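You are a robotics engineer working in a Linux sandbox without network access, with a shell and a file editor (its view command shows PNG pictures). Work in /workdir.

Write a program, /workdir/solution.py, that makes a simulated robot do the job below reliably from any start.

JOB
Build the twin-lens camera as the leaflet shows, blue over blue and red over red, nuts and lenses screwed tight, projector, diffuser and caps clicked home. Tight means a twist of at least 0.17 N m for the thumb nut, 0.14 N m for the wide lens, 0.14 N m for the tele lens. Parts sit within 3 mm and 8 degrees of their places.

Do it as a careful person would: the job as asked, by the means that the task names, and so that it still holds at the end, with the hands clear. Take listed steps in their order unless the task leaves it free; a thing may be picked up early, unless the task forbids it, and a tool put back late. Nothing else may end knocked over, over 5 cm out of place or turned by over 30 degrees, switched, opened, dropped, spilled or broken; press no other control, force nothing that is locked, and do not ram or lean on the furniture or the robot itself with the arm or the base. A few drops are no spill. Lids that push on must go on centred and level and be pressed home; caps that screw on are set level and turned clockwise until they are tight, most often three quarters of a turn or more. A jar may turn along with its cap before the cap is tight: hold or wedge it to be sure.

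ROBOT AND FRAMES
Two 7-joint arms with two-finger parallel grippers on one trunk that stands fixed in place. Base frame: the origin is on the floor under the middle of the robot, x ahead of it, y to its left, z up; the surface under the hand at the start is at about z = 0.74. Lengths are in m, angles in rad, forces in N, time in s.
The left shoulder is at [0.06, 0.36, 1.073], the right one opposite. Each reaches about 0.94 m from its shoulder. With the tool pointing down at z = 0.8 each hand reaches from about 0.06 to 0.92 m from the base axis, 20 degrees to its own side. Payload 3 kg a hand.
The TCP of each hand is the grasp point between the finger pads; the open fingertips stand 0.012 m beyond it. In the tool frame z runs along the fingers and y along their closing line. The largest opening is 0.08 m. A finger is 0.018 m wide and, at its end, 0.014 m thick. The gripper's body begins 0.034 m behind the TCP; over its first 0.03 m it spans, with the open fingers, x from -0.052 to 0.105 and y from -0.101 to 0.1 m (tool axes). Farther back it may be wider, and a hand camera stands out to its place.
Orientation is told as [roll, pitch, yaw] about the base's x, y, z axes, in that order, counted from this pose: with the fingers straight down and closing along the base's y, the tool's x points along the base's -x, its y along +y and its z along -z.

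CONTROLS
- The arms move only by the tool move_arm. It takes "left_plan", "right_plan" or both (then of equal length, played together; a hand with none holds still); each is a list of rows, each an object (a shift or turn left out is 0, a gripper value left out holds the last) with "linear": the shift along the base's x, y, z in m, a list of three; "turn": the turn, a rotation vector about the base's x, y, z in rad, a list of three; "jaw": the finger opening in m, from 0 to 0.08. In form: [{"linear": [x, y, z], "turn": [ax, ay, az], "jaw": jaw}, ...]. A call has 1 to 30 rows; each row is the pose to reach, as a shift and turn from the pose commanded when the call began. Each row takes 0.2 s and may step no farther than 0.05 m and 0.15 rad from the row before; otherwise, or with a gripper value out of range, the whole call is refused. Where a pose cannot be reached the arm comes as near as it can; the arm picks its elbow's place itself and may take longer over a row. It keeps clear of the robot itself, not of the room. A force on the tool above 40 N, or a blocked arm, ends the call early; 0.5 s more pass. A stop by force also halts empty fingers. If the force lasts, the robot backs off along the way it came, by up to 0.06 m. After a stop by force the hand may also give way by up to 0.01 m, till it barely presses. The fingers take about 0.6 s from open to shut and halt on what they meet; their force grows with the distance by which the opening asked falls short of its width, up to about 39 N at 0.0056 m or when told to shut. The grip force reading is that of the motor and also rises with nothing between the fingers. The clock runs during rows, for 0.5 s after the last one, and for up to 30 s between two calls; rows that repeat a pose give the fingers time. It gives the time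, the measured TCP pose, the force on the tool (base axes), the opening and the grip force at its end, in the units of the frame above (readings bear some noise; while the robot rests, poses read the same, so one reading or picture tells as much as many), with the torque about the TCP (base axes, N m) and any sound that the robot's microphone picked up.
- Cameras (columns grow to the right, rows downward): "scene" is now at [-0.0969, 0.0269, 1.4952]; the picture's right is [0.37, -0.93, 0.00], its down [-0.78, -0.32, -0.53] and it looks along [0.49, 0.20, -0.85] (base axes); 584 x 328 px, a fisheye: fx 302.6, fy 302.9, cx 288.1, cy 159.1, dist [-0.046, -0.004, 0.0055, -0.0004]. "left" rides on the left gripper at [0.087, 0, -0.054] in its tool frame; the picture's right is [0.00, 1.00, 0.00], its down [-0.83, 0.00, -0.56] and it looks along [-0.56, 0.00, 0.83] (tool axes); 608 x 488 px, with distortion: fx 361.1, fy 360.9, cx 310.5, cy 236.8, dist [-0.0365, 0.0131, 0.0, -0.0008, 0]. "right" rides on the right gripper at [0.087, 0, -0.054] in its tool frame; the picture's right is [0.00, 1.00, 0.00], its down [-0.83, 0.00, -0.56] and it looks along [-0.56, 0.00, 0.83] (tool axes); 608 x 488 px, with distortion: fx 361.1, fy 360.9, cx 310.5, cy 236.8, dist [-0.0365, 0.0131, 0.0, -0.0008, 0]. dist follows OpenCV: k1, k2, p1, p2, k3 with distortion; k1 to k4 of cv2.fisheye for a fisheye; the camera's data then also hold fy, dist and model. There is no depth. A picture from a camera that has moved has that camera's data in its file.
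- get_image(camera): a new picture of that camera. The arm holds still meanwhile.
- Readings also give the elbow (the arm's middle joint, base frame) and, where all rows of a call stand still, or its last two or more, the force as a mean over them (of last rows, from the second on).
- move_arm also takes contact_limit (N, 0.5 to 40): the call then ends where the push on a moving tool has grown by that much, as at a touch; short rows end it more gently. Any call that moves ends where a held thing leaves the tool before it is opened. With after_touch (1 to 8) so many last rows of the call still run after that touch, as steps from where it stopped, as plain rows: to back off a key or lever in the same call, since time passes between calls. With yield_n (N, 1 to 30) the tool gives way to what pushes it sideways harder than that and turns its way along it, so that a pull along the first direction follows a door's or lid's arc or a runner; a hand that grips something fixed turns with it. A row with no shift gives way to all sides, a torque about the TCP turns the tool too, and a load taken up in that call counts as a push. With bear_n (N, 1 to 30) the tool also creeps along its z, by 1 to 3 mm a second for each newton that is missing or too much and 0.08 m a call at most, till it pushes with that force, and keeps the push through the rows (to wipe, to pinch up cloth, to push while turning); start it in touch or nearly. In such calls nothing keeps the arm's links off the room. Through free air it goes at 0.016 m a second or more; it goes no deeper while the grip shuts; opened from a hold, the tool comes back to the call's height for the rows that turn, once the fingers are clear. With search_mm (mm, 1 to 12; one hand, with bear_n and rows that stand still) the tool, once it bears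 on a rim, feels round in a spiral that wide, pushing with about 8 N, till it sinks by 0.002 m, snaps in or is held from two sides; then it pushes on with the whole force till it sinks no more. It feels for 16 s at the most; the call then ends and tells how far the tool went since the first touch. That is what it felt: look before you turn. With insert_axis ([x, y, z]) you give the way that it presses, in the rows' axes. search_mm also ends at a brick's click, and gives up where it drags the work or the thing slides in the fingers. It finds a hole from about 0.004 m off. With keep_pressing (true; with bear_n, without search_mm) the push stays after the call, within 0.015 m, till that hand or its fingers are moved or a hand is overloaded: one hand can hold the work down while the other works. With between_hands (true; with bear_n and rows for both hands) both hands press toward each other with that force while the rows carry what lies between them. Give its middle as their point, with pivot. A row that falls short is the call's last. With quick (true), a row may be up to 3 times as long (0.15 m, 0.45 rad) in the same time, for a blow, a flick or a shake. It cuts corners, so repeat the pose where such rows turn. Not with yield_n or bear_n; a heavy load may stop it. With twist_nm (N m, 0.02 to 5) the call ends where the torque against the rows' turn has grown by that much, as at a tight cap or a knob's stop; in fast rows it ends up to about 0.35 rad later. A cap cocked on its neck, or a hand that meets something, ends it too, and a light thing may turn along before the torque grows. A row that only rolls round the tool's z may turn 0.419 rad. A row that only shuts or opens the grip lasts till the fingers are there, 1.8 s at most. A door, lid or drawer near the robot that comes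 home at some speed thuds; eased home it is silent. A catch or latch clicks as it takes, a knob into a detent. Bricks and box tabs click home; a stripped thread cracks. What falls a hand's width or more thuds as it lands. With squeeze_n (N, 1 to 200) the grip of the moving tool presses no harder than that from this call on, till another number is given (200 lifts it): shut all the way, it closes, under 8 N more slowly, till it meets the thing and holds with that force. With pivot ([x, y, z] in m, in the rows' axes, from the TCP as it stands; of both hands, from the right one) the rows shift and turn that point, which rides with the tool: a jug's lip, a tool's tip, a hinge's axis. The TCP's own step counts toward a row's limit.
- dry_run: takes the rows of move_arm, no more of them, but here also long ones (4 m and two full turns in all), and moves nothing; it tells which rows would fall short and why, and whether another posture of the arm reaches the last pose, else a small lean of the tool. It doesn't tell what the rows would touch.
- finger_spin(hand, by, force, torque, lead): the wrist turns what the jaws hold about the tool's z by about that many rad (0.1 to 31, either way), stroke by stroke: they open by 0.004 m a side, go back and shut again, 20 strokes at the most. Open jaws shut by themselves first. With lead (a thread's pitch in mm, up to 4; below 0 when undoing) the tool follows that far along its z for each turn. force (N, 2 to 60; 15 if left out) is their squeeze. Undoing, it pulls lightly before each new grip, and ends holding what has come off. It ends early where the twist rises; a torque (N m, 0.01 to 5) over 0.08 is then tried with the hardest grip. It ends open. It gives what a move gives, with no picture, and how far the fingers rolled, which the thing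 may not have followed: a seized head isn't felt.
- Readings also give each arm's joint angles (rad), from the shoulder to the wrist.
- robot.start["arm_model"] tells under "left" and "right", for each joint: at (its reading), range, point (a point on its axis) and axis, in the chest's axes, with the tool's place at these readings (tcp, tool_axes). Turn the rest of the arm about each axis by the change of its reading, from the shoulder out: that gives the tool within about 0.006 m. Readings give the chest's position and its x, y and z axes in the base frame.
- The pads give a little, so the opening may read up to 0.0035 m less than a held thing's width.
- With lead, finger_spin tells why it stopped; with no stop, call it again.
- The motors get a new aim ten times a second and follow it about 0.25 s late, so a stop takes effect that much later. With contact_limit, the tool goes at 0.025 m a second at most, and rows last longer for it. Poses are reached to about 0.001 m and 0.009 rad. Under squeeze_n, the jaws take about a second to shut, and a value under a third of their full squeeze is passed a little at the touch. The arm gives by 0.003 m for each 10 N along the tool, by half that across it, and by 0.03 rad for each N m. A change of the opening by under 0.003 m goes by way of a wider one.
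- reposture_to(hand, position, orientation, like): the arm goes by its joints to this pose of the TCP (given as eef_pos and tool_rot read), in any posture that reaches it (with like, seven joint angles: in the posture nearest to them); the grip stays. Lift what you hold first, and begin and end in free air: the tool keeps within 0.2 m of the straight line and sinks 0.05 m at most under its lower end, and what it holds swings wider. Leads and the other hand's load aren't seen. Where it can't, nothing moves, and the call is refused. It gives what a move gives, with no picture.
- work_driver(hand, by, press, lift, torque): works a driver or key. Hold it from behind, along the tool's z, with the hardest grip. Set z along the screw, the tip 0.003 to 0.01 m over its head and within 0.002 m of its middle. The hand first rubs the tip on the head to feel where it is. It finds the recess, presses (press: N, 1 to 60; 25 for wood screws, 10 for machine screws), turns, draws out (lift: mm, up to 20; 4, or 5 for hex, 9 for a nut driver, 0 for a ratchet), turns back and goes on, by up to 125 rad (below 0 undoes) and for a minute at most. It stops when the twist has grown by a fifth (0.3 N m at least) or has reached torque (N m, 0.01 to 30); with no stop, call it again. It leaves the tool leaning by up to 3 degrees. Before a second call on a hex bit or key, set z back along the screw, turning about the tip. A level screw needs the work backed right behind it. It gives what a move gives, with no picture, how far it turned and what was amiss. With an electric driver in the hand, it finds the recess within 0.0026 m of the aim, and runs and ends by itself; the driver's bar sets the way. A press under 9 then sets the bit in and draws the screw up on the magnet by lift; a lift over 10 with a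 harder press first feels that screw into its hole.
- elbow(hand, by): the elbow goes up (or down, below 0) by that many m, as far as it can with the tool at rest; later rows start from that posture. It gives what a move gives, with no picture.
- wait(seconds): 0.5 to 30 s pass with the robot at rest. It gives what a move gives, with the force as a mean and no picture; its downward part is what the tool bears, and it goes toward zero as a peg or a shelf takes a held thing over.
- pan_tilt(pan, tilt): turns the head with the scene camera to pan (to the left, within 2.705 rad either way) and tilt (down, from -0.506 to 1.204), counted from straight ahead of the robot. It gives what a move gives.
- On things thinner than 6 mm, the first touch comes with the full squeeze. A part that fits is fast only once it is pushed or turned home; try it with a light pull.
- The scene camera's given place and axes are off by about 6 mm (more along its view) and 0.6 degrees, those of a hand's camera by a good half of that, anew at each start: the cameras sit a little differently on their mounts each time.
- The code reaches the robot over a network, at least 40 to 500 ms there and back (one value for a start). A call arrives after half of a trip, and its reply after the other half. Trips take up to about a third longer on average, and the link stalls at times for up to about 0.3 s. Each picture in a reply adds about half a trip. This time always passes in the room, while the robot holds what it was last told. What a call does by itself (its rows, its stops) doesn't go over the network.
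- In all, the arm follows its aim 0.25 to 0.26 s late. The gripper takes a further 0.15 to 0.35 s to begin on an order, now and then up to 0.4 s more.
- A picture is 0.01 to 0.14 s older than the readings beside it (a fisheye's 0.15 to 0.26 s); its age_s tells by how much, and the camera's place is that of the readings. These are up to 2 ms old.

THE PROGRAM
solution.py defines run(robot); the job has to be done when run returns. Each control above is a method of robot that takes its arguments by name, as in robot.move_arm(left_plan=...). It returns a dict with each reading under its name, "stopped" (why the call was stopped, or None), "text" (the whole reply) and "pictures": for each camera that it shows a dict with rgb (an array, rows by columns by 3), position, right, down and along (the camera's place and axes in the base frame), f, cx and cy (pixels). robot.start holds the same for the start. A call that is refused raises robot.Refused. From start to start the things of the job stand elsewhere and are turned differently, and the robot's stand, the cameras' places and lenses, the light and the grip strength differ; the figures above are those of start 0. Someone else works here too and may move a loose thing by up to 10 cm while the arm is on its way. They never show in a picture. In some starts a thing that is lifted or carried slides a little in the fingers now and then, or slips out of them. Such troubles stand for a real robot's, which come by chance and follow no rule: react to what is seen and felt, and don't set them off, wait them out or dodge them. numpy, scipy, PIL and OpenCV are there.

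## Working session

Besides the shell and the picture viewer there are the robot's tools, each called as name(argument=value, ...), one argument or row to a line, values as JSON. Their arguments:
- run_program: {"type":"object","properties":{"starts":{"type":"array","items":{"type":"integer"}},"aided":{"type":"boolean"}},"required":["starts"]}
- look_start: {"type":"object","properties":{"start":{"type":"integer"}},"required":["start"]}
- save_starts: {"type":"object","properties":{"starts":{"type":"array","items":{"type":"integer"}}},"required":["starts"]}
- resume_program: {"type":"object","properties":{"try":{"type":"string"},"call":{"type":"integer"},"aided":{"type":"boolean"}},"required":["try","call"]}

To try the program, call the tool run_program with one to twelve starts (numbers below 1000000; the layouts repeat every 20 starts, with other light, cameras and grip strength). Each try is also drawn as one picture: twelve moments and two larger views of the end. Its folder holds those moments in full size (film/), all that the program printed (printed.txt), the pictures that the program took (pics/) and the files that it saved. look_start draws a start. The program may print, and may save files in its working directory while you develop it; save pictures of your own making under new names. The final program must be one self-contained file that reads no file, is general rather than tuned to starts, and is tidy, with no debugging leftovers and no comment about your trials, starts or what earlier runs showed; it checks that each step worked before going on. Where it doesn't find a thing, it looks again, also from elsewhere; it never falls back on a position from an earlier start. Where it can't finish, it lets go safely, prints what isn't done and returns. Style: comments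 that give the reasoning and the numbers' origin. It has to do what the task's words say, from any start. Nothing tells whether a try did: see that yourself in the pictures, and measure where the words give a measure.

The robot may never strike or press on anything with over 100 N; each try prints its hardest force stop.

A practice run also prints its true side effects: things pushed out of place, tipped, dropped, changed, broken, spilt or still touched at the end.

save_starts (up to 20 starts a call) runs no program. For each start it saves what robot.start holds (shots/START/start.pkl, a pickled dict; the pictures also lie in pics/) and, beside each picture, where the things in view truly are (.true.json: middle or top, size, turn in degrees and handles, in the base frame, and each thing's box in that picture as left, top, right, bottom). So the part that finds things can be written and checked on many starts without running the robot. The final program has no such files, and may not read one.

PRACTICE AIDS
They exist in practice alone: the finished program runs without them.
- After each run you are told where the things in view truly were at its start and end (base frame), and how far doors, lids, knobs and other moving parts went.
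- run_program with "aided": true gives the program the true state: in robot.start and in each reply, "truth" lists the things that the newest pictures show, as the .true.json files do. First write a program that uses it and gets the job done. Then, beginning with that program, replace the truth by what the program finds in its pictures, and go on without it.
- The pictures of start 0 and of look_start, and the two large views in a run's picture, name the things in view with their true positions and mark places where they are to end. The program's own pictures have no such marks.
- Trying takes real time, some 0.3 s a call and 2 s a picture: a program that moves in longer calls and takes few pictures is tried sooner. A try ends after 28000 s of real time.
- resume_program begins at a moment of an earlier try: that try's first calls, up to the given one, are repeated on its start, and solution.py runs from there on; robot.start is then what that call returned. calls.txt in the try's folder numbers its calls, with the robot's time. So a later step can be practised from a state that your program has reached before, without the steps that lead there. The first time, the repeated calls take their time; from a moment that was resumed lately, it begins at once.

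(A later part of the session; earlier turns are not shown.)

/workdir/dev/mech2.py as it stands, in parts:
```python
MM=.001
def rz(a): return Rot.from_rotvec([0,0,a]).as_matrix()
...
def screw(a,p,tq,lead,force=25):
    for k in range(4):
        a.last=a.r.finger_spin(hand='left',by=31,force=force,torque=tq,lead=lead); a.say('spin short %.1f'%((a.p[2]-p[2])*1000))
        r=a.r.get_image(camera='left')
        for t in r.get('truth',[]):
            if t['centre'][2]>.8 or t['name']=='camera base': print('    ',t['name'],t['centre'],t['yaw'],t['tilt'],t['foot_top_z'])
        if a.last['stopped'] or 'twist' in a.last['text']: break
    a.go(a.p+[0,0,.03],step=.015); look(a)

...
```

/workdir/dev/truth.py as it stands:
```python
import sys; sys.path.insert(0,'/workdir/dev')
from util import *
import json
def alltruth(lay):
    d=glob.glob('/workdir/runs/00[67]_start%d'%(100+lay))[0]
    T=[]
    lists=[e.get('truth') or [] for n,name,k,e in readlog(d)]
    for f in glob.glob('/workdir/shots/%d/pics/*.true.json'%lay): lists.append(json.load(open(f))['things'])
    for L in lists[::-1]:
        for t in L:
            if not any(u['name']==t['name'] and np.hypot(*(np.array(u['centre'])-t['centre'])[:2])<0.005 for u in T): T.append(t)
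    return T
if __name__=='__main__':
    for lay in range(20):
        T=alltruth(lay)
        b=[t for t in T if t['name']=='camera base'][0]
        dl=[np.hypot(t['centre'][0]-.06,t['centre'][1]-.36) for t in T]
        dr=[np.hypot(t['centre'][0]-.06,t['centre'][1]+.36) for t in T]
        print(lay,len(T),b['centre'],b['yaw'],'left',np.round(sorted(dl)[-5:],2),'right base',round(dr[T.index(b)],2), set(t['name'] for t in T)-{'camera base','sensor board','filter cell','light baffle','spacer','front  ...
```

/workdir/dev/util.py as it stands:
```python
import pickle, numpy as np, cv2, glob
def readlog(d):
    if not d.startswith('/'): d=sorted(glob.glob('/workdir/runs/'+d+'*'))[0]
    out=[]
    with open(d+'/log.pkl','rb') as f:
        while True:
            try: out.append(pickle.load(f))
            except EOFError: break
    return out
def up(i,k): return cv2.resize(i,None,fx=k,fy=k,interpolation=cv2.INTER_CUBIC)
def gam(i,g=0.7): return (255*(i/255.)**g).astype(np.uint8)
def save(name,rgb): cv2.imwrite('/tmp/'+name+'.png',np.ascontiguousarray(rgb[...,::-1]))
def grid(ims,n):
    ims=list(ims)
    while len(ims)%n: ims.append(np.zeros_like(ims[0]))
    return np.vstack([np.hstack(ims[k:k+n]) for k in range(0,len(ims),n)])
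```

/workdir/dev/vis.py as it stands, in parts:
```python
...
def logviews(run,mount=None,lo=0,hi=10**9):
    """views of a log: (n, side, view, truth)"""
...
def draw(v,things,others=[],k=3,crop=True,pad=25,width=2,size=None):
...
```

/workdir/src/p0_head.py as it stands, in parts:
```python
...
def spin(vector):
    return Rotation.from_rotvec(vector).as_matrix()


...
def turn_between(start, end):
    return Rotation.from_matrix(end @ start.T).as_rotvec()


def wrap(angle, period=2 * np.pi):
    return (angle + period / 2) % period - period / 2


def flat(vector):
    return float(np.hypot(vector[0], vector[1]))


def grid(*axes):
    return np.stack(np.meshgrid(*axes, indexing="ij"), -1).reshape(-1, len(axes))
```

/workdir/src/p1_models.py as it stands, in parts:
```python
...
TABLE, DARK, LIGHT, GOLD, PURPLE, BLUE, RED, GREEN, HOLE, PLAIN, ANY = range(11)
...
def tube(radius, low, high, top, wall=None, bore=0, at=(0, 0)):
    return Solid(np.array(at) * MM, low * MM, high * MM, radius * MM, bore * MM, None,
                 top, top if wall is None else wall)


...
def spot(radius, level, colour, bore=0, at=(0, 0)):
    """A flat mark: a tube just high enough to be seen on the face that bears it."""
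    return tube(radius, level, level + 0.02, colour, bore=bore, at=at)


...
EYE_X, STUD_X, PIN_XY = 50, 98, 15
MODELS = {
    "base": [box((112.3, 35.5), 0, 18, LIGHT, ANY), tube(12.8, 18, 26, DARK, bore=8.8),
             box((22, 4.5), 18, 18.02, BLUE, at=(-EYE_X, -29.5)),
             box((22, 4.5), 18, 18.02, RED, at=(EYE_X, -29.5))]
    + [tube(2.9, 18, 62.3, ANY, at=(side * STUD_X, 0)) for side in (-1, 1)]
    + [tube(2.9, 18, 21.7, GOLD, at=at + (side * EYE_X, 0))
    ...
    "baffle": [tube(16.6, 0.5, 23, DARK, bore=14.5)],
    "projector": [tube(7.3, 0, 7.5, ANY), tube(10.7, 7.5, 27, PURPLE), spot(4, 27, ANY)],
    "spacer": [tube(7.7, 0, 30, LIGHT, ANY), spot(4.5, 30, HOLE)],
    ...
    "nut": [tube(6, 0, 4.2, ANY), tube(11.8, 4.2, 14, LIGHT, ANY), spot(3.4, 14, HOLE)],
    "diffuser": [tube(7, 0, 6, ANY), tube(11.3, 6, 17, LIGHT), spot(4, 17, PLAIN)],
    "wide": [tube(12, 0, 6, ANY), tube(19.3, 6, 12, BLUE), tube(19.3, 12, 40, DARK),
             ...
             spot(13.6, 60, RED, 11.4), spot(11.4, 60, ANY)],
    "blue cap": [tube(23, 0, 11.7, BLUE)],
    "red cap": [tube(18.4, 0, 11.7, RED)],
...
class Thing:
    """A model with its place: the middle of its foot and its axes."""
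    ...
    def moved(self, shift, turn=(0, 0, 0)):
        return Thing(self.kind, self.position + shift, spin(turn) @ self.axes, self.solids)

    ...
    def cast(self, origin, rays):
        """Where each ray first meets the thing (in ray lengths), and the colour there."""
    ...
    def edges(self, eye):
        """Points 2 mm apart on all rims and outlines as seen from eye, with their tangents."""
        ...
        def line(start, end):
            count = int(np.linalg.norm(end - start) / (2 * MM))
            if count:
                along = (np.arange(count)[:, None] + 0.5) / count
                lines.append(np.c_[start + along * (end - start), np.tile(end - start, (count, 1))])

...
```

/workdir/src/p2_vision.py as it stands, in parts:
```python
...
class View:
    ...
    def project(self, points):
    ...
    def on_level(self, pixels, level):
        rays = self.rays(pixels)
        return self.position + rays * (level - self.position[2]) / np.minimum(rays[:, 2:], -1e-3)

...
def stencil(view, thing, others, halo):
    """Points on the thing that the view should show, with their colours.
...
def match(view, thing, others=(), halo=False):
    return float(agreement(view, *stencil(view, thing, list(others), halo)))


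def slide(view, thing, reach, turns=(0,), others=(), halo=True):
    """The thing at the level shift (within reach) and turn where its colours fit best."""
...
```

```bash
cd /workdir && python3 - <<'E'
s=open('src/p1_models.py').read()
i=s.index('    "diffuser"'); j=s.index('    "blue cap"')
s=s[:i]+'''    "diffuser": [tube(5, 0, 6.4, ANY), tube(11.8, 6.4, 16.2, LIGHT), spot(4, 16.2, PLAIN)],
    "wide": [tube(12, 0, 6.8, ANY), tube(19.9, 6.8, 13, BLUE), tube(19.9, 13, 39.3, DARK),
             tube(18.2, 39.3, 40.3, BLUE, DARK), spot(16, 40.3, ANY)],
    "tele": [tube(8, 0, 6.8, ANY), tube(15.8, 6.8, 13.3, RED), tube(15.8, 13.3, 58.4, DARK),
             tube(13.9, 58.4, 60.2, RED, DARK), spot(11.6, 60.2, ANY)],
'''+s[j:]
open('src/p1_models.py','w').write(s)
E
cat > src/p3_find.py <<'E'


# ---------------------------------------------------------------- finding

# For each small part, the colour of a blob that gives it away, the blob's height over the
# table, and the least and greatest width that the blob may have (mm).
SEEDS = {"board": (GREEN, 2, 15, 50), "filter": (GOLD, 8, 10, 30), "baffle": (DARK, 12, 22, 55),
         "projector": (PURPLE, 17, 14, 38), "spacer": (HOLE, 30, 3, 13), "nut": (HOLE, 14, 3, 11),
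         "diffuser": (LIGHT, 12, 16, 36), "wide": (DARK, 24, 28, 70), "tele": (DARK, 32, 26, 70),
         "blue cap": (BLUE, 7, 32, 60), "red cap": (RED, 7, 26, 50)}
# Whole parts in plain sight match at over 0.85; other things that are taken for them, under 0.7.
GOOD_MATCH = 0.78
PLATE_REST = 14 * MM


def blobs(view, colour, level, least, most):
    """Where blobs of this colour and width (mm) would lie if they were at this level."""
    mask = view.masks[colour].astype(np.uint8)
    if colour == HOLE:
        mask &= cv2.blur(view.masks[LIGHT].astype(np.float32), (15, 15)) > 0.4
    elif colour == GREEN:
        # A board's barrel splits its green into corners, which are joined again here.
        mask = cv2.morphologyEx(mask, cv2.MORPH_OPEN, np.ones((3, 3), np.uint8))
        mask |= view.masks[DARK] & (cv2.dilate(mask, np.ones((9, 9), np.uint8)) > 0)
    _, _, stats, centres = cv2.connectedComponentsWithStats(mask)
    if len(stats) < 2:
        return np.zeros((0, 3))
    places = view.on_level(centres[1:], level)
    distance = (places - view.position) @ view.axes[:, 2]
    width = np.sqrt(stats[1:, cv2.CC_STAT_AREA] * 4 / np.pi) * distance / view.focal[0] / MM
    return places[(width > least) & (width < most) & (distance < 0.6)]


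def in_sight(view, thing, others=()):
    """The share of the thing's outline that is in the picture and hidden by nothing else."""
    points = thing.edges(view.position)[0][::3]
    hidden = view.cast([view.hand, *others], points - view.position)[0] < 0.995
    return float((view.inside(view.project(points), 2) & ~hidden).mean())


def spread_of(thing, shift=3 * MM, turn=0.05):
    """The prior for a thing that stands level at a known height."""
    return shift, shift, 0, 0, 0, turn if thing.kind in ("base", "plate", "board") else 0


def locate(view, thing, reach, others=(), any_turn=False):
    """The thing fitted to the view within reach of where it is thought to be, and its match."""
    others, turns = list(others), (0,)
    if thing.kind == "board":
        turns = np.radians(np.arange(-90, 90, 6) if any_turn else (0, -6, 6))
    thing = slide(view, thing, reach, turns, others)
    (thing,), _ = fit(view, [thing], spread_of(thing), others)
    if thing.kind == "board":
        # Only the two gold rings tell a board from itself a quarter turn on.
        thing = max(thing, thing.moved(0, UP * np.pi / 2), key=lambda t: match(view, t, others))
    return thing, match(view, thing, others, halo=True)


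def guesses(view, kind, table):
    """Rough places for a kind of part; base and plate bear blue and red 100 mm apart."""
    if kind in SEEDS:
        colour, level, least, most = SEEDS[kind]
        return [Thing(kind, [x, y, table]) for x, y, _ in
                blobs(view, colour, table + level * MM, least, most)]
    found = []
    for foot, level, aside in ([(0, 18, 29.5)] if kind == "base" else [(PLATE_REST, 9, 0), (0, 9, 0)]):
        for blue in blobs(view, BLUE, table + foot + level * MM, 12, 40):
            for red in blobs(view, RED, table + foot + level * MM, 12, 40):
                if abs(flat(red - blue) - 2 * EYE_X * MM) < 8 * MM:
                    axes = rz(np.arctan2(*(red - blue)[1::-1]))
                    middle = (red + blue) / 2 + axes @ [0, aside * MM, -level * MM]
                    found.append(Thing(kind, middle, axes))
    return found


def detect(view, kinds, table, others=()):
    """All things of these kinds that the view shows well, with their matches."""
    found, others = [], list(others)
    for kind in kinds:
        for guess in guesses(view, kind, table):
            if in_sight(view, guess, others) < 0.6 or match(view, guess, others, True) == 0 \
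                    and kind in ("spacer", "nut"):
                continue
            thing, score = locate(view, guess, 12 * MM if kind == "board" else 7 * MM, others, True)
            if score > GOOD_MATCH and in_sight(view, thing, others) > 0.7:
                found.append((score, thing))
    return found


def footprint_gap(thing, points):
    """How far points lie, seen from above, outside the thing; negative inside."""
    local, solid = thing.local(np.atleast_2d(points))[:, :2], thing.solids[0]
    if solid.half is None:
        return np.linalg.norm(local, axis=1) - thing.radius
    return (abs(local) - solid.half).max(1)


def elect(sightings, wanted):
    """Picks the things that most and best sightings agree on; wanted lists a kind for each."""
    def support(thing):
        return sum(score - 0.7 for score, other in sightings if other.kind == thing.kind
                   and flat(other.position - thing.position) < 12 * MM)

    chosen, wanted = [], list(wanted)
    for _, thing in sorted(sightings, key=lambda s: (s[1].kind in SEEDS, -support(s[1]), -s[0])):
        if thing.kind in wanted and all(footprint_gap(c, thing.position) > 3 * MM for c in chosen):
            wanted.remove(thing.kind)
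            chosen.append(thing)
    return chosen


class Ground:
    """A plan of the table in cells of 4 mm: where bare table has been seen."""

    CELL = 4 * MM

    def __init__(self, level):
        self.xs, self.ys = np.arange(0.1, 1.05, self.CELL), np.arange(-0.75, 0.95, self.CELL)
        self.cells = grid(self.xs, self.ys, [level]).reshape(len(self.xs), -1, 3)
        self.bare = np.zeros(self.cells.shape[:2], bool)
        self.seen = self.bare.copy()

    def add(self, view):
        pixels = np.rint(view.project(self.cells)).astype(int)
        inside = view.inside(pixels) & ((self.cells - view.position) @ view.axes[:, 2] > 0)
        bare = cv2.medianBlur(view.masks[TABLE].astype(np.uint8), 3) > 0
        self.seen |= inside
        self.bare[inside] |= bare[pixels[inside][:, 1], pixels[inside][:, 0]]

    def leaflet(self):
        """The middle and heading of the leaflet's lower edge, or None.

        That edge is 420 mm long, with bare table before it and beside it but none behind.
        """
        sign = np.where(self.bare, 1.0, -1.0) * self.seen
        steps = np.arange(-66, 67) * self.CELL
        offsets, best = grid(steps, steps, [0]), (0.7, None)
        for heading in np.radians(np.arange(-46, 47, 2)):
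            depth, side, _ = abs(offsets @ rz(heading)).T
            behind = (offsets @ rz(heading))[:, 0] > 0
            zones = ((1, ~behind & (depth < 0.012) & (side < 0.21)),
                     (-1, behind & (depth < 0.012) & (side < 0.21)),
                     (-1, behind & (depth < 0.06) & (side < 0.21)),
                     (1, (depth < 0.016) & (side > 0.21) & (side < 0.24)))
            kernel = sum(want * zone / zone.sum() for want, zone in zones) / len(zones)
            score = cv2.filter2D(sign, -1, kernel.reshape(len(steps), -1),
                                 borderType=cv2.BORDER_CONSTANT)
            if score.max() > best[0]:
                best = score.max(), (self.cells.reshape(-1, 3)[score.argmax()], heading)
        return best[1]
E
cat > dev/t_det.py <<'E'
from vis import *
from truth import alltruth
import time,pickle
NAME={'camera base':'base','sensor board':'board','filter cell':'filter','light baffle':'baffle','spacer':'spacer','front plate':'plate','thumb nut':'nut','dot projector':'projector','diffuser':'diffuser','wide lens':'wide','tele lens':'tele'}
def kind(t): return NAME.get(t['name'],('blue cap' if t['size'][0]>.04 else 'red cap') if t['name']=='lens cap' else t['name'])
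WANT=['base','plate','board','board','filter','filter','baffle','baffle','projector','spacer','spacer','nut','nut','diffuser','wide','tele','blue cap','red cap']
if __name__=='__main__':
  for lay in eval(sys.argv[1]):
    V=logviews(glob.glob('/workdir/runs/00[67]_start%d'%(100+lay))[0])
    T=alltruth(lay); t0=time.time()
    S=[s for v in V for s in detect(v,MODELS,.74)]
    C=elect(S,WANT); dt=time.time()-t0
    g=Ground(.74)
    for v in V: g.add(v)
    lf=g.leaflet()
    miss=list(WANT); bad=[]; err=[]
    for c in C:
        miss.remove(c.kind)
        m=[t for t in T if kind(t)==c.kind and flat(c.position-t['centre'])<.012]
        if not m: bad.append((c.kind,c.position[:2].round(3)))
        else:
            err.append(flat(c.position-m[0]['centre']))
            if c.kind in('board','base','plate') and abs(wrap(c.yaw-np.radians(m[0]['yaw']),np.pi if c.kind=='board' else 2*np.pi))>.1: bad.append((c.kind,'yaw'))
    wrong=[(round(s,2),t.kind) for s,t in S if not any(c.kind==t.kind and flat(c.position-t.position)<.012 for c in C)]
    weak=sorted((sum(1 for s,t in S if c.kind==t.kind and flat(c.position-t.position)<.012),round(max(s for s,t in S if c.kind==t.kind and flat(c.position-t.position)<.012),2),c.kind) for c in C)[:3]
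    print(lay,'%.1fs'%dt,'miss',miss,'not in truth',bad,'err %.1f'%(max(err)*1000),'wrong',wrong,'weak',weak,'leaf',lf and (lf[0][:2].round(3),round(np.degrees(lf[1]))),flush=True)
    pickle.dump(([(c.kind,c.position,c.yaw) for c in C],g.bare,g.seen,lf),open('/tmp/det%d.pkl'%lay,'wb'))
E
cd dev; export OMP_NUM_THREADS=1; python3 t_det.py "range(0,20,2)" > /tmp/d0 & python3 t_det.py "range(1,20,2)" > /tmp/d1; wait; cat /tmp/d0 /tmp/d1 | sort -n
```

```text
0 6.2s miss [] not in truth [('red cap', array([ 0.36, -0.  ]))] err 7.9 wrong [(0.79, 'nut'), (0.85, 'diffuser'), (0.81, 'diffuser'), (0.86, 'diffuser'), (0.8, 'nut'), (0.78, 'diffuser'), (0.85, 'diffuser'), (0.85, 'diffuser')] weak [(1, 0.93, 'board'), (2, 0.87, 'board'), (2, 0.88, 'base')] leaf (array([0.74, 0.31]), 8)
1 6.0s miss [] not in truth [('red cap', array([ 0.42, -0.03]))] err 6.8 wrong [(0.86, 'diffuser'), (0.81, 'nut'), (0.87, 'diffuser')] weak [(1, 0.9, 'baffle'), (1, 0.92, 'tele'), (1, 0.99, 'nut')] leaf (array([0.79, 0.06]), -2)
2 5.8s miss ['board'] not in truth [('red cap', array([ 0.67, -0.14]))] err 3.6 wrong [(0.96, 'diffuser'), (0.81, 'nut'), (0.87, 'diffuser'), (0.92, 'diffuser'), (0.81, 'nut'), (0.79, 'diffuser'), (0.87, 'diffuser')] weak [(1, 0.9, 'baffle'), (1, 0.9, 'board'), (1, 0.9, 'tele')] leaf (array([0.73, 0.23]), -2)
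3 5.6s miss ['tele'] not in truth [] err 4.9 wrong [(0.8, 'nut'), (0.78, 'diffuser'), (0.84, 'diffuser'), (0.88, 'diffuser'), (0.8, 'nut'), (0.85, 'diffuser')] weak [(1, 0.9, 'spacer'), (1, 0.94, 'projector'), (1, 0.94, 'red cap')] leaf (array([0.79, 0.14]), 4)
4 6.1s miss [] not in truth [] err 4.5 wrong [(0.83, 'baffle'), (0.86, 'diffuser'), (0.83, 'diffuser')] weak [(1, 0.83, 'board'), (1, 0.9, 'baffle'), (1, 0.91, 'tele')] leaf (array([0.78, 0.29]), 6)
5 7.8s miss [] not in truth [] err 6.5 wrong [(0.86, 'diffuser'), (0.85, 'diffuser'), (0.87, 'baffle'), (0.82, 'nut'), (0.86, 'diffuser'), (0.95, 'diffuser'), (0.87, 'diffuser')] weak [(1, 0.79, 'board'), (1, 0.85, 'tele'), (1, 0.86, 'board')] leaf (array([0.85, 0.15]), -4)
6 7.3s miss [] not in truth [('red cap', array([ 0.69, -0.15]))] err 4.8 wrong [(0.81, 'nut'), (0.78, 'nut'), (0.84, 'diffuser'), (0.86, 'diffuser'), (0.86, 'diffuser'), (0.79, 'nut'), (0.78, 'diffuser')] weak [(1, 0.89, 'tele'), (1, 0.89, 'wide'), (1, 0.92, 'board')] leaf (array([0.79, 0.03]), -2)
7 9.2s miss ['tele'] not in truth [('red cap', array([ 0.52, -0.04]))] err 6.6 wrong [(0.94, 'diffuser'), (0.78, 'nut'), (0.8, 'nut'), (0.79, 'nut')] weak [(1, 0.9, 'filter'), (1, 0.91, 'wide'), (1, 0.98, 'blue cap')] leaf (array([0.7 , 0.31]), 0)
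8 6.6s miss [] not in truth [] err 6.9 wrong [(0.78, 'nut'), (0.81, 'diffuser'), (0.86, 'diffuser'), (0.84, 'plate'), (0.87, 'diffuser')] weak [(1, 0.82, 'base'), (1, 0.82, 'spacer'), (1, 0.84, 'wide')] leaf (array([ 0.77, -0.04]), 10)
9 7.6s miss ['board'] not in truth [] err 7.4 wrong [(0.84, 'diffuser'), (0.82, 'nut'), (0.8, 'diffuser'), (0.88, 'diffuser')] weak [(1, 0.85, 'baffle'), (1, 0.89, 'wide'), (1, 0.91, 'tele')] leaf (array([0.75, 0.02]), 2)
10 5.2s miss ['nut', 'tele', 'red cap'] not in truth [('baffle', array([ 0.7 , -0.13]))] err 3.9 wrong [(0.85, 'diffuser'), (0.86, 'tele'), (0.96, 'baffle'), (0.79, 'nut'), (0.86, 'diffuser')] weak [(1, 0.82, 'board'), (1, 0.89, 'spacer'), (1, 0.94, 'filter')] leaf None
11 7.3s miss [] not in truth [] err 5.3 wrong [(0.92, 'spacer'), (0.82, 'diffuser'), (0.79, 'nut'), (0.8, 'nut'), (0.82, 'diffuser')] weak [(1, 0.8, 'board'), (1, 0.84, 'tele'), (1, 0.88, 'projector')] leaf (array([0.68, 0.21]), 0)
12 6.0s miss [] not in truth [] err 4.9 wrong [(0.83, 'diffuser'), (0.85, 'diffuser'), (0.8, 'diffuser'), (0.79, 'nut'), (0.79, 'nut'), (0.8, 'nut')] weak [(1, 0.86, 'base'), (1, 0.88, 'tele'), (1, 0.98, 'nut')] leaf (array([0.76, 0.07]), 2)
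13 8.6s miss [] not in truth [] err 6.3 wrong [(0.8, 'nut'), (0.78, 'nut'), (0.83, 'diffuser'), (0.85, 'diffuser'), (0.87, 'spacer'), (0.8, 'diffuser'), (0.85, 'diffuser'), (0.87, 'diffuser')] weak [(1, 0.84, 'board'), (1, 0.86, 'wide'), (1, 0.9, 'baffle')] leaf (array([0.69, 0.17]), -4)
14 6.2s miss ['base'] not in truth [] err 6.2 wrong [(0.85, 'diffuser'), (0.81, 'diffuser'), (0.82, 'spacer'), (0.85, 'spacer'), (0.82, 'diffuser'), (0.79, 'baffle')] weak [(1, 0.91, 'board'), (1, 0.92, 'projector'), (1, 0.96, 'red cap')] leaf (array([0.79, 0.14]), 4)
15 8.8s miss [] not in truth [('red cap', array([0.42, 0.01]))] err 4.7 wrong [(0.78, 'nut'), (0.79, 'diffuser'), (0.86, 'diffuser'), (0.87, 'spacer'), (0.84, 'nut'), (0.86, 'diffuser'), (0.79, 'spacer'), (0.83, 'diffuser')] weak [(1, 0.87, 'baffle'), (1, 0.87, 'tele'), (1, 0.88, 'base')] leaf (array([0.71, 0.04]), -2)
16 6.7s miss ['tele'] not in truth [] err 7.7 wrong [(0.79, 'nut'), (0.84, 'diffuser'), (0.87, 'diffuser'), (0.96, 'diffuser'), (0.88, 'diffuser')] weak [(1, 0.84, 'base'), (1, 0.87, 'wide'), (1, 0.9, 'spacer')] leaf (array([0.78, 0.08]), 0)
17 6.8s miss [] not in truth [('tele', array([ 0.5, -0.1])), ('red cap', array([ 0.61, -0.04]))] err 4.9 wrong [(0.8, 'nut'), (0.8, 'nut'), (0.8, 'nut'), (0.8, 'nut'), (0.87, 'diffuser')] weak [(1, 0.87, 'wide'), (1, 0.92, 'board'), (1, 0.96, 'projector')] leaf (array([0.74, 0.19]), -6)
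18 6.6s miss ['board'] not in truth [] err 4.1 wrong [(0.79, 'baffle'), (0.82, 'diffuser'), (0.81, 'diffuser'), (0.85, 'diffuser'), (0.82, 'nut')] weak [(1, 0.86, 'baffle'), (2, 0.81, 'board'), (2, 0.88, 'base')] leaf (array([0.74, 0.3 ]), 0)
19 5.9s miss [] not in truth [] err 3.8 wrong [(0.79, 'nut'), (0.85, 'diffuser'), (0.8, 'nut'), (0.81, 'diffuser'), (0.79, 'nut'), (0.87, 'diffuser'), (0.79, 'diffuser')] weak [(1, 0.8, 'board'), (1, 0.86, 'base'), (1, 0.91, 'tele')] leaf (array([0.83, 0.13]), -2)
```

```bash
cd /workdir/dev && cat > t_det2.py <<'E'
from t_det import *
ims=[]
for lay,k in eval(sys.argv[1]):
    V=logviews(glob.glob('/workdir/runs/00[67]_start%d'%(100+lay))[0])
    C=pickle.load(open('/tmp/det%d.pkl'%lay,'rb'))[0]
    for t in alltruth(lay):
        if kind(t)==k and not any(c[0]==k and flat(c[1]-t['centre'])<.012 for c in C):
            th=Thing(k,t['centre'][:2]+[t['foot_top_z'][0]],rz(np.radians(t['yaw'])))
            for v in V:
                s=in_sight(v,th)
                if s>.3:
                    f,sc=locate(v,th,.006)
                    g=guesses(v,k,.74); d=min([flat(x.position-th.position) for x in g] or [9])
                    P,c=stencil(v,f,[],True); px=np.rint(v.project(P)).astype(int); h=v.masks[c,px[:,1],px[:,0]]
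                    print(lay,k,v.n,'sight %.2f score %.2f seed %.0f'%(s,sc,d*1000),{int(q):round(float(h[c==q].mean()),2) for q in set(c)})
                    ims.append(cv2.putText(cv2.resize(draw(v,[f],k=3,pad=90),(300,300),interpolation=cv2.INTER_AREA),'%d %d'%(lay,v.n),(4,14),0,.5,(255,255,0)))
save('a',util.grid(ims,6))
E
python3 t_det2.py "[(2,'board'),(3,'tele'),(7,'tele'),(9,'board'),(10,'nut'),(10,'tele'),(10,'red cap'),(14,'base'),(16,'tele'),(18,'board')]"
python3 - <<'E'
from vis import *
import pickle
ims=[]
for lay in range(20):
    C,bare,seen,lf=pickle.load(open('/tmp/det%d.pkl'%lay,'rb'))
    im=np.zeros(bare.shape+(3,),np.uint8); im[seen]=(160,160,160); im[bare]=(40,110,110)
    P=lambda p:(int((p[1]+.75)/.004),int((p[0]-.1)/.004))
    if lf: cv2.line(im,P(lf[0]+rz(lf[1])@[0,.21,0]),P(lf[0]-rz(lf[1])@[0,.21,0]),(255,0,0),1)
    for k,p,y in C: cv2.circle(im,P(p),1,(255,255,0),-1)
    ims.append(cv2.putText(np.ascontiguousarray(im[::-1,::-1]),str(lay),(4,230),0,.5,(255,255,0)))
save('b',util.grid(ims,4))
E
```

```text
2 board 5 sight 0.79 score 0.89 seed 1 {0: 1.0, 1: 0.91, 3: 0.82, 7: 0.84}
2 board 14 sight 1.00 score 0.73 seed 356 {0: 0.99, 1: 0.91, 3: 1.0, 7: 0.31}
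3 tele 5 sight 1.00 score 0.86 seed 182 {0: 1.0, 1: 0.63, 6: 1.0}
7 tele 5 sight 1.00 score 0.70 seed 136 {0: 1.0, 1: 0.45, 6: 0.74}
9 board 14 sight 1.00 score 0.73 seed 11 {0: 1.0, 1: 0.94, 3: 1.0, 7: 0.3}
10 tele 3 sight 1.00 score 0.84 seed 8 {0: 1.0, 1: 0.83, 6: 0.72}
10 tele 5 sight 0.54 score 0.89 seed 16 {0: 0.94, 1: 0.96, 6: 0.79}
10 tele 12 sight 0.55 score 0.90 seed 10 {0: 0.92, 1: 0.96, 6: 0.82}
10 red cap 3 sight 0.55 score 0.97 seed 2 {0: 0.98, 6: 0.96}
10 red cap 12 sight 0.62 score 0.96 seed 0 {0: 0.96, 6: 0.97}
14 base 12 sight 0.82 score 0.73 seed 4 {0: 0.75, 1: 0.74, 2: 0.98, 3: 0.37, 5: 0.91, 6: 0.84}
14 base 14 sight 1.00 score 0.76 seed 3 {0: 0.7, 1: 0.94, 2: 0.98, 3: 0.39, 5: 0.84, 6: 0.92}
16 tele 3 sight 0.92 score 0.84 seed 208 {0: 0.97, 1: 0.84, 6: 0.72}
18 board 14 sight 1.00 score 0.64 seed 191 {0: 1.0, 1: 0.93, 3: 1.0, 7: 0.18}
```

View /tmp/a.png

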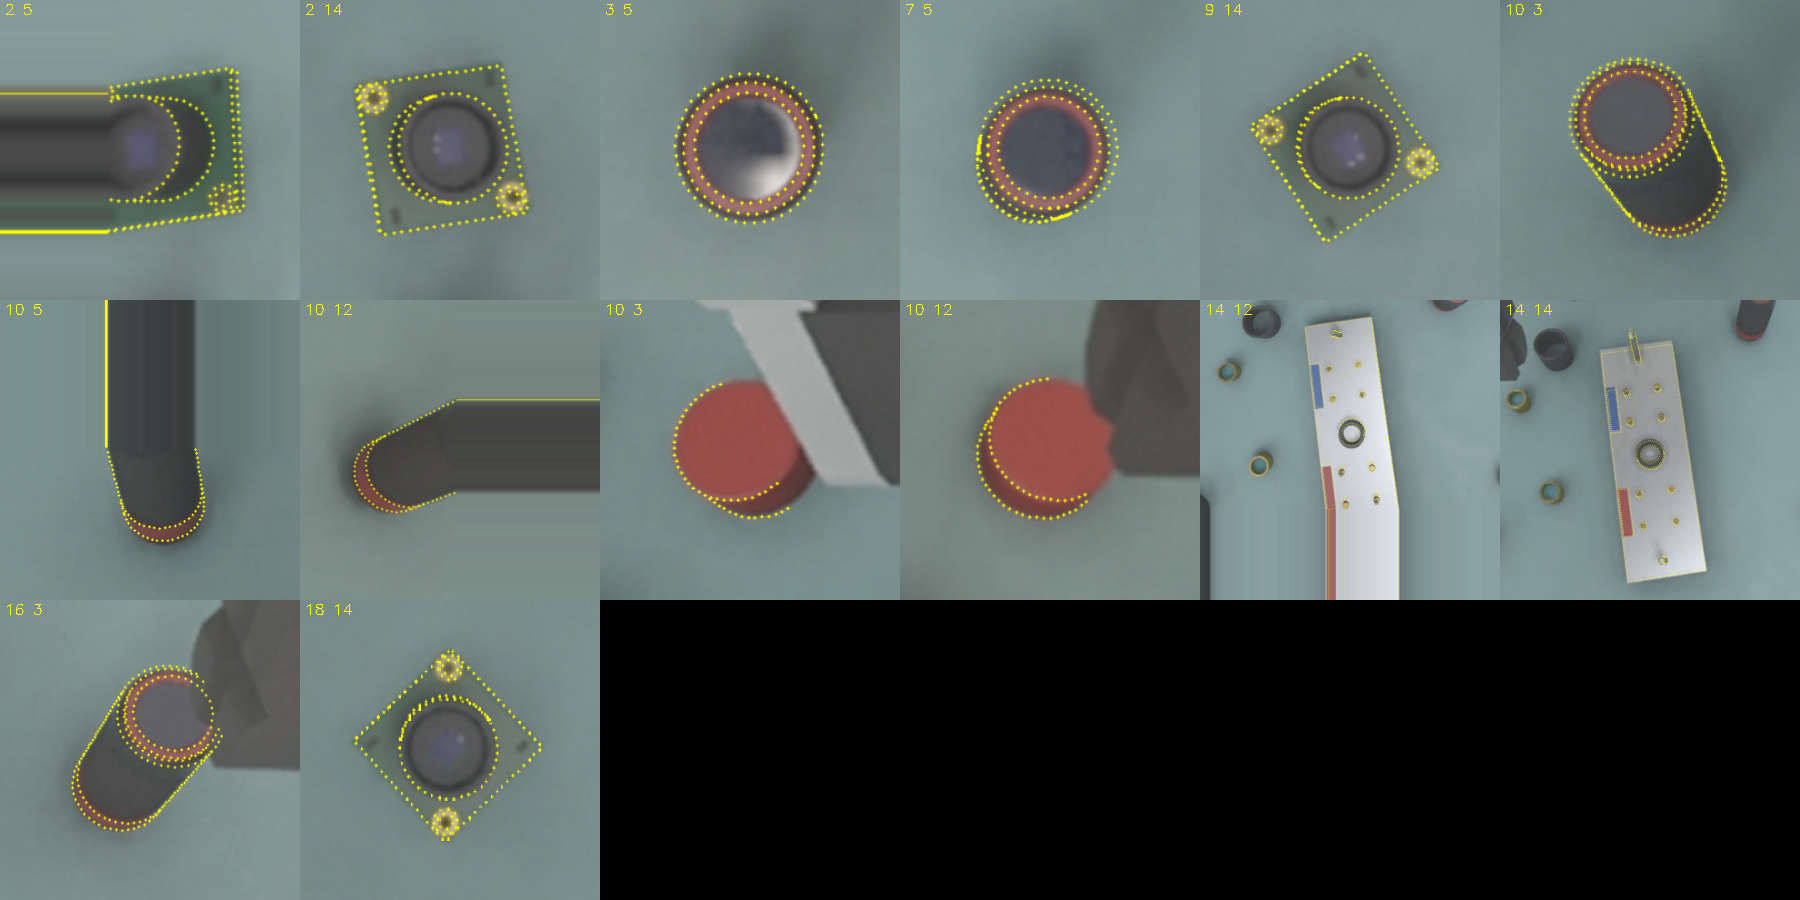

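View /tmp/b.png

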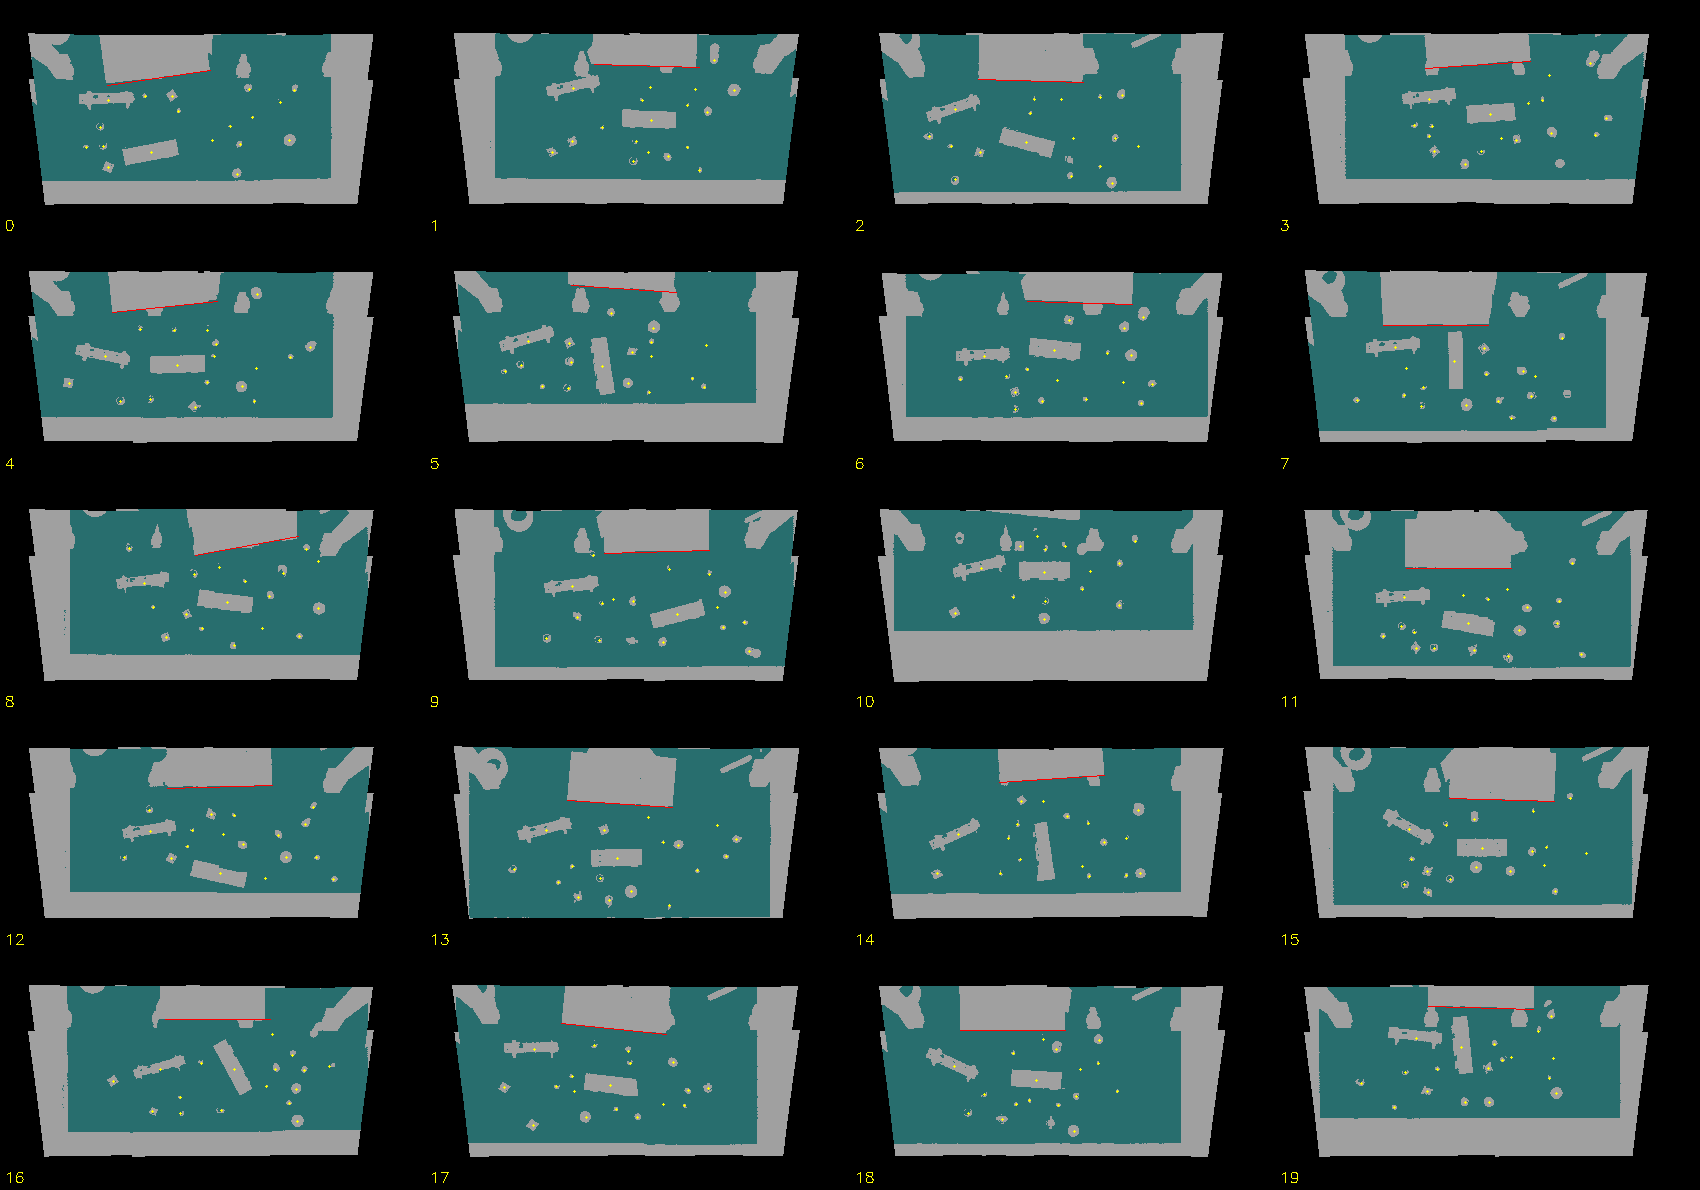

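```bash
cd /workdir/dev && python3 - <<'E'
from vis import *
for run in ('014','008'):
    L=readlog(run); cmd=None; out=[]
    for n,name,k,e in L[:75]:
        if 'left_eef_pos' not in e: continue
        p=np.array(e['left_eef_pos']); R=Rotation.from_euler('xyz',e['left_tool_rot']).as_matrix()
        if cmd is None: cmd=p.copy(); cR=R
        d=np.zeros(3);w=np.zeros(3)
        if name=='move_arm' and 'left_plan' in k:
            r=k['left_plan'][-1]; d=np.array(r.get('linear',[0,0,0])); w=np.array(r.get('turn',[0,0,0])); cmd=cmd+d; cR=spin(w)@cR
        if e['stopped'] or 'bear_n' in k: break
        print(n,name[0],'d %.0f w %.2f'%(np.linalg.norm(d)*1000,np.linalg.norm(w)),(p-cmd)*1000,turn_between(cR,R)*1000)
E
```

```text
1 m d 0 w 0.00 [0. 0. 0.] [0. 0. 0.]
2 m d 173 w 1.40 [ 0.47 -0.2   1.1 ] [ 0.34  1.97 -0.  ]
3 w d 0 w 0.00 [0.37 0.2  0.7 ] [-0.99  0.17 -2.  ]
5 m d 99 w 0.70 [-0.24  0.14 -0.7 ] [ 2.18  0.52 -5.  ]
6 w d 0 w 0.00 [-0.34  0.54 -0.6 ] [-0.88 -2.05 -0.  ]
8 m d 93 w 0.70 [ 0.16 -0.56  0.4 ] [ 2.99 -3.01 -5.  ]
9 w d 0 w 0.00 [ 0.16 -0.56  0.2 ] [ 5. -1. -2.]
11 m d 103 w 0.01 [-3.34 -1.06  1.8 ] [3.   0.99 1.  ]
12 w d 0 w 0.00 [-3.34 -1.06  1.8 ] [2.   0.99 0.  ]
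14 m d 101 w 0.70 [1.05 0.7  0.5 ] [-4.24 -0.37 -3.  ]
15 w d 0 w 0.00 [1.05 0.7  0.7 ] [-3.47 -1.02  0.  ]
17 m d 97 w 0.80 [-0.67  0.54  0.9 ] [ 2.19 -2.86 -3.02]
18 w d 0 w 0.00 [-0.57  0.44  0.8 ] [ 0.06 -1.    0.99]
20 m d 98 w 0.80 [-0.16 -1.45 -0.8 ] [ 1.56 -2.74  0.99]
21 w d 0 w 0.00 [ 0.34 -0.95 -0.7 ] [ 0.23 -4.23  1.99]
23 m d 101 w 0.60 [-0.5 -2.  -0.1] [-4.86 -1.16 -7.  ]
24 w d 0 w 0.00 [-0.4 -2.4  0.2] [-3.38  1.25 -4.  ]
26 m d 99 w 1.41 [ 0.5 -1.9 -0.5] [ 1.06 -0.9  -2.01]
27 m d 1 w 1.50 [ 0.8 -0.4  0.8] [-3.02  0.99  2.99]
28 m d 189 w 0.01 [ 1.7  3.  -0.1] [-5.03 -3.   -1.02]
29 m d 85 w 0.01 [1.8 1.3 0.5] [5.97 1.   0.97]
30 w d 0 w 0.00 [1.9 1.8 0.1] [1.97 1.99 0.98]
32 m d 25 w 1.00 [-0.5 -0.4  0.2] [ 1.06 -1.66 -1.02]
33 w d 0 w 0.00 [-0.1 -1.  -0.3] [ 1.06 -1.66 -3.02]
35 m d 26 w 1.00 [-0.4 -0.5  0.1] [-2.04 -0.01 -1.02]
36 m d 5 w 0.35 [ 0.4 -0.9  0.4] [ 0.32 -1.   -2.97]
37 w d 0 w 0.00 [ 0.4 -0.9  0.4] [ 0.32  1.   -2.97]
39 m d 91 w 0.35 [  1.9  -0.2 -61.7] [  -1.61 -233.01   -5.08]
40 m d 101 w 0.23 [  0.    0.5 -60.5] [  -0.41 -235.     -6.14]
41 m d 87 w 0.00 [  0.9  -0.9 -61.7] [  -1.61 -231.02   -0.46]
42 w d 0 w 0.00 [  0.8  -0.7 -62.2] [   0.39 -233.01   -0.7 ]
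44 m d 23 w 1.01 [  0.8  -0.4 -59.2] [-198.3  -126.13   -2.69]
45 w d 0 w 0.00 [  0.8  -0.2 -59.3] [-196.61 -125.05   -2.69]
47 m d 22 w 1.00 [  0.9  -0.8 -60.8] [   0.04 -232.01    2.29]
48 m d 4 w 0.35 [  0.7  -0.2 -60.7] [   4.99 -231.02    3.39]
49 w d 0 w 0.00 [  0.7  -0.7 -60.8] [   2.8  -231.02    0.93]
51 m d 91 w 0.35 [  1.2  -1.5 -61.7] [   3.03 -236.01   -2.06]
52 m d 196 w 0.01 [ -0.5  -3.6 -60.7] [   0.74 -234.01   -1.73]
53 m d 78 w 0.00 [  2.7   0.1 -59.5] [  -4.23 -231.01   -1.84]
54 w d 0 w 0.00 [  3.3  -0.3 -59.8] [  -1.25 -231.     -2.19]
56 m d 26 w 1.00 [  1.3   1.  -60.4] [-194.57 -128.2    -3.12]
57 w d 0 w 0.00 [  1.2   1.3 -60.2] [-194.38 -128.49   -0.13]
59 m d 26 w 1.00 [  1.9  -0.8 -60.2] [  -0.83 -234.99   -0.85]
60 m d 5 w 0.35 [  0.4  -0.4 -60.1] [   2.14 -235.99   -1.12]
61 w d 0 w 0.00 [  0.5  -0.4 -59.6] [   0.43 -235.99    0.41]
63 m d 81 w 0.35 [ -1.2   0.7 -61.6] [  -2.12 -235.99   -1.35]
64 m d 196 w 0.00 [ -0.4  -1.5 -58.3] [  -0.13 -230.99   -6.04]
65 m d 79 w 0.01 [ -2.7  -0.9 -57.1] [   3.66 -235.98    1.16]
66 w d 0 w 0.00 [ -2.7  -1.2 -57.5] [   3.42 -235.98   -0.83]
68 m d 26 w 2.01 [  1.2   0.4 -60.3] [-208.71   99.04   -3.75]
69 w d 0 w 0.00 [  1.2   0.4 -60.3] [-208.91   98.62    0.23]
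71 m d 28 w 2.00 [  0.7  -0.4 -60. ] [   1.01 -236.     -3.39]
72 m d 5 w 0.35 [  0.5   0.4 -60.5] [   0.03 -230.01   -4.25]
73 w d 0 w 0.00 [  0.7   0.1 -60.4] [   0.03 -230.01   -4.25]
75 m d 81 w 0.34 [  0.6   0.8 -61.2] [   1.03 -233.99   -4.86]
1 m d 0 w 0.00 [0. 0. 0.] [0. 0. 0.]
2 m d 0 w 0.00 [0.1 0.  0. ] [0. 0. 0.]
3 m d 159 w 2.43 [ 0.5 -0.1  1.1] [ 0.21  2.82 -6.99]
4 m d 90 w 0.01 [1.7 3.3 1.2] [-6.55 -3.13  0.  ]
5 m d 4 w 0.01 [0.1 2.  0.7] [-3.66 -1.87 -1.97]
6 m d 2 w 0.00 [0.2 2.2 0.2] [-0.73 -0.66 -3.96]
7 m d 35 w 0.00 [ 0.3  0.5 -0.3] [ 2.19  0.54 -5.95]
8 m d 2 w 0.00 [0.3 0.2 0.6] [-0.23 -4.27  1.06]
9 m d 0 w 0.00 [0.3 0.4 0.5] [-0.23 -4.27  1.06]
11 m d 30 w 0.01 [-0.2  0.4  0.7] [ 3.34 -3.79  1.04]
12 m d 93 w 0.00 [ 0.8 -2.2 -0.8] [-1.46 -1.36  1.07]
13 m d 0 w 0.01 [ 0.9 -1.9 -1. ] [2.29 1.94 1.06]
14 m d 179 w 0.78 [-2.79 -1.08  0.2 ] [2.53 6.84 1.68]
15 m d 89 w 0.00 [-1.78 -2.96 -0.3 ] [-2.1  -1.85 -1.71]
16 m d 2 w 0.01 [-0.96 -2.23 -0.8 ] [ 0.81 -3.05 -5.09]
17 m d 1 w 0.00 [-0.55 -2.21  0.6 ] [-1.91  1.12  0.52]
18 m d 1 w 0.01 [-0.24 -0.59 -0.1 ] [ 2.01 -0.15 -2.88]
19 m d 2 w 0.01 [-0.43 -0.77  0.7 ] [ 5.93 -1.44 -6.27]
```

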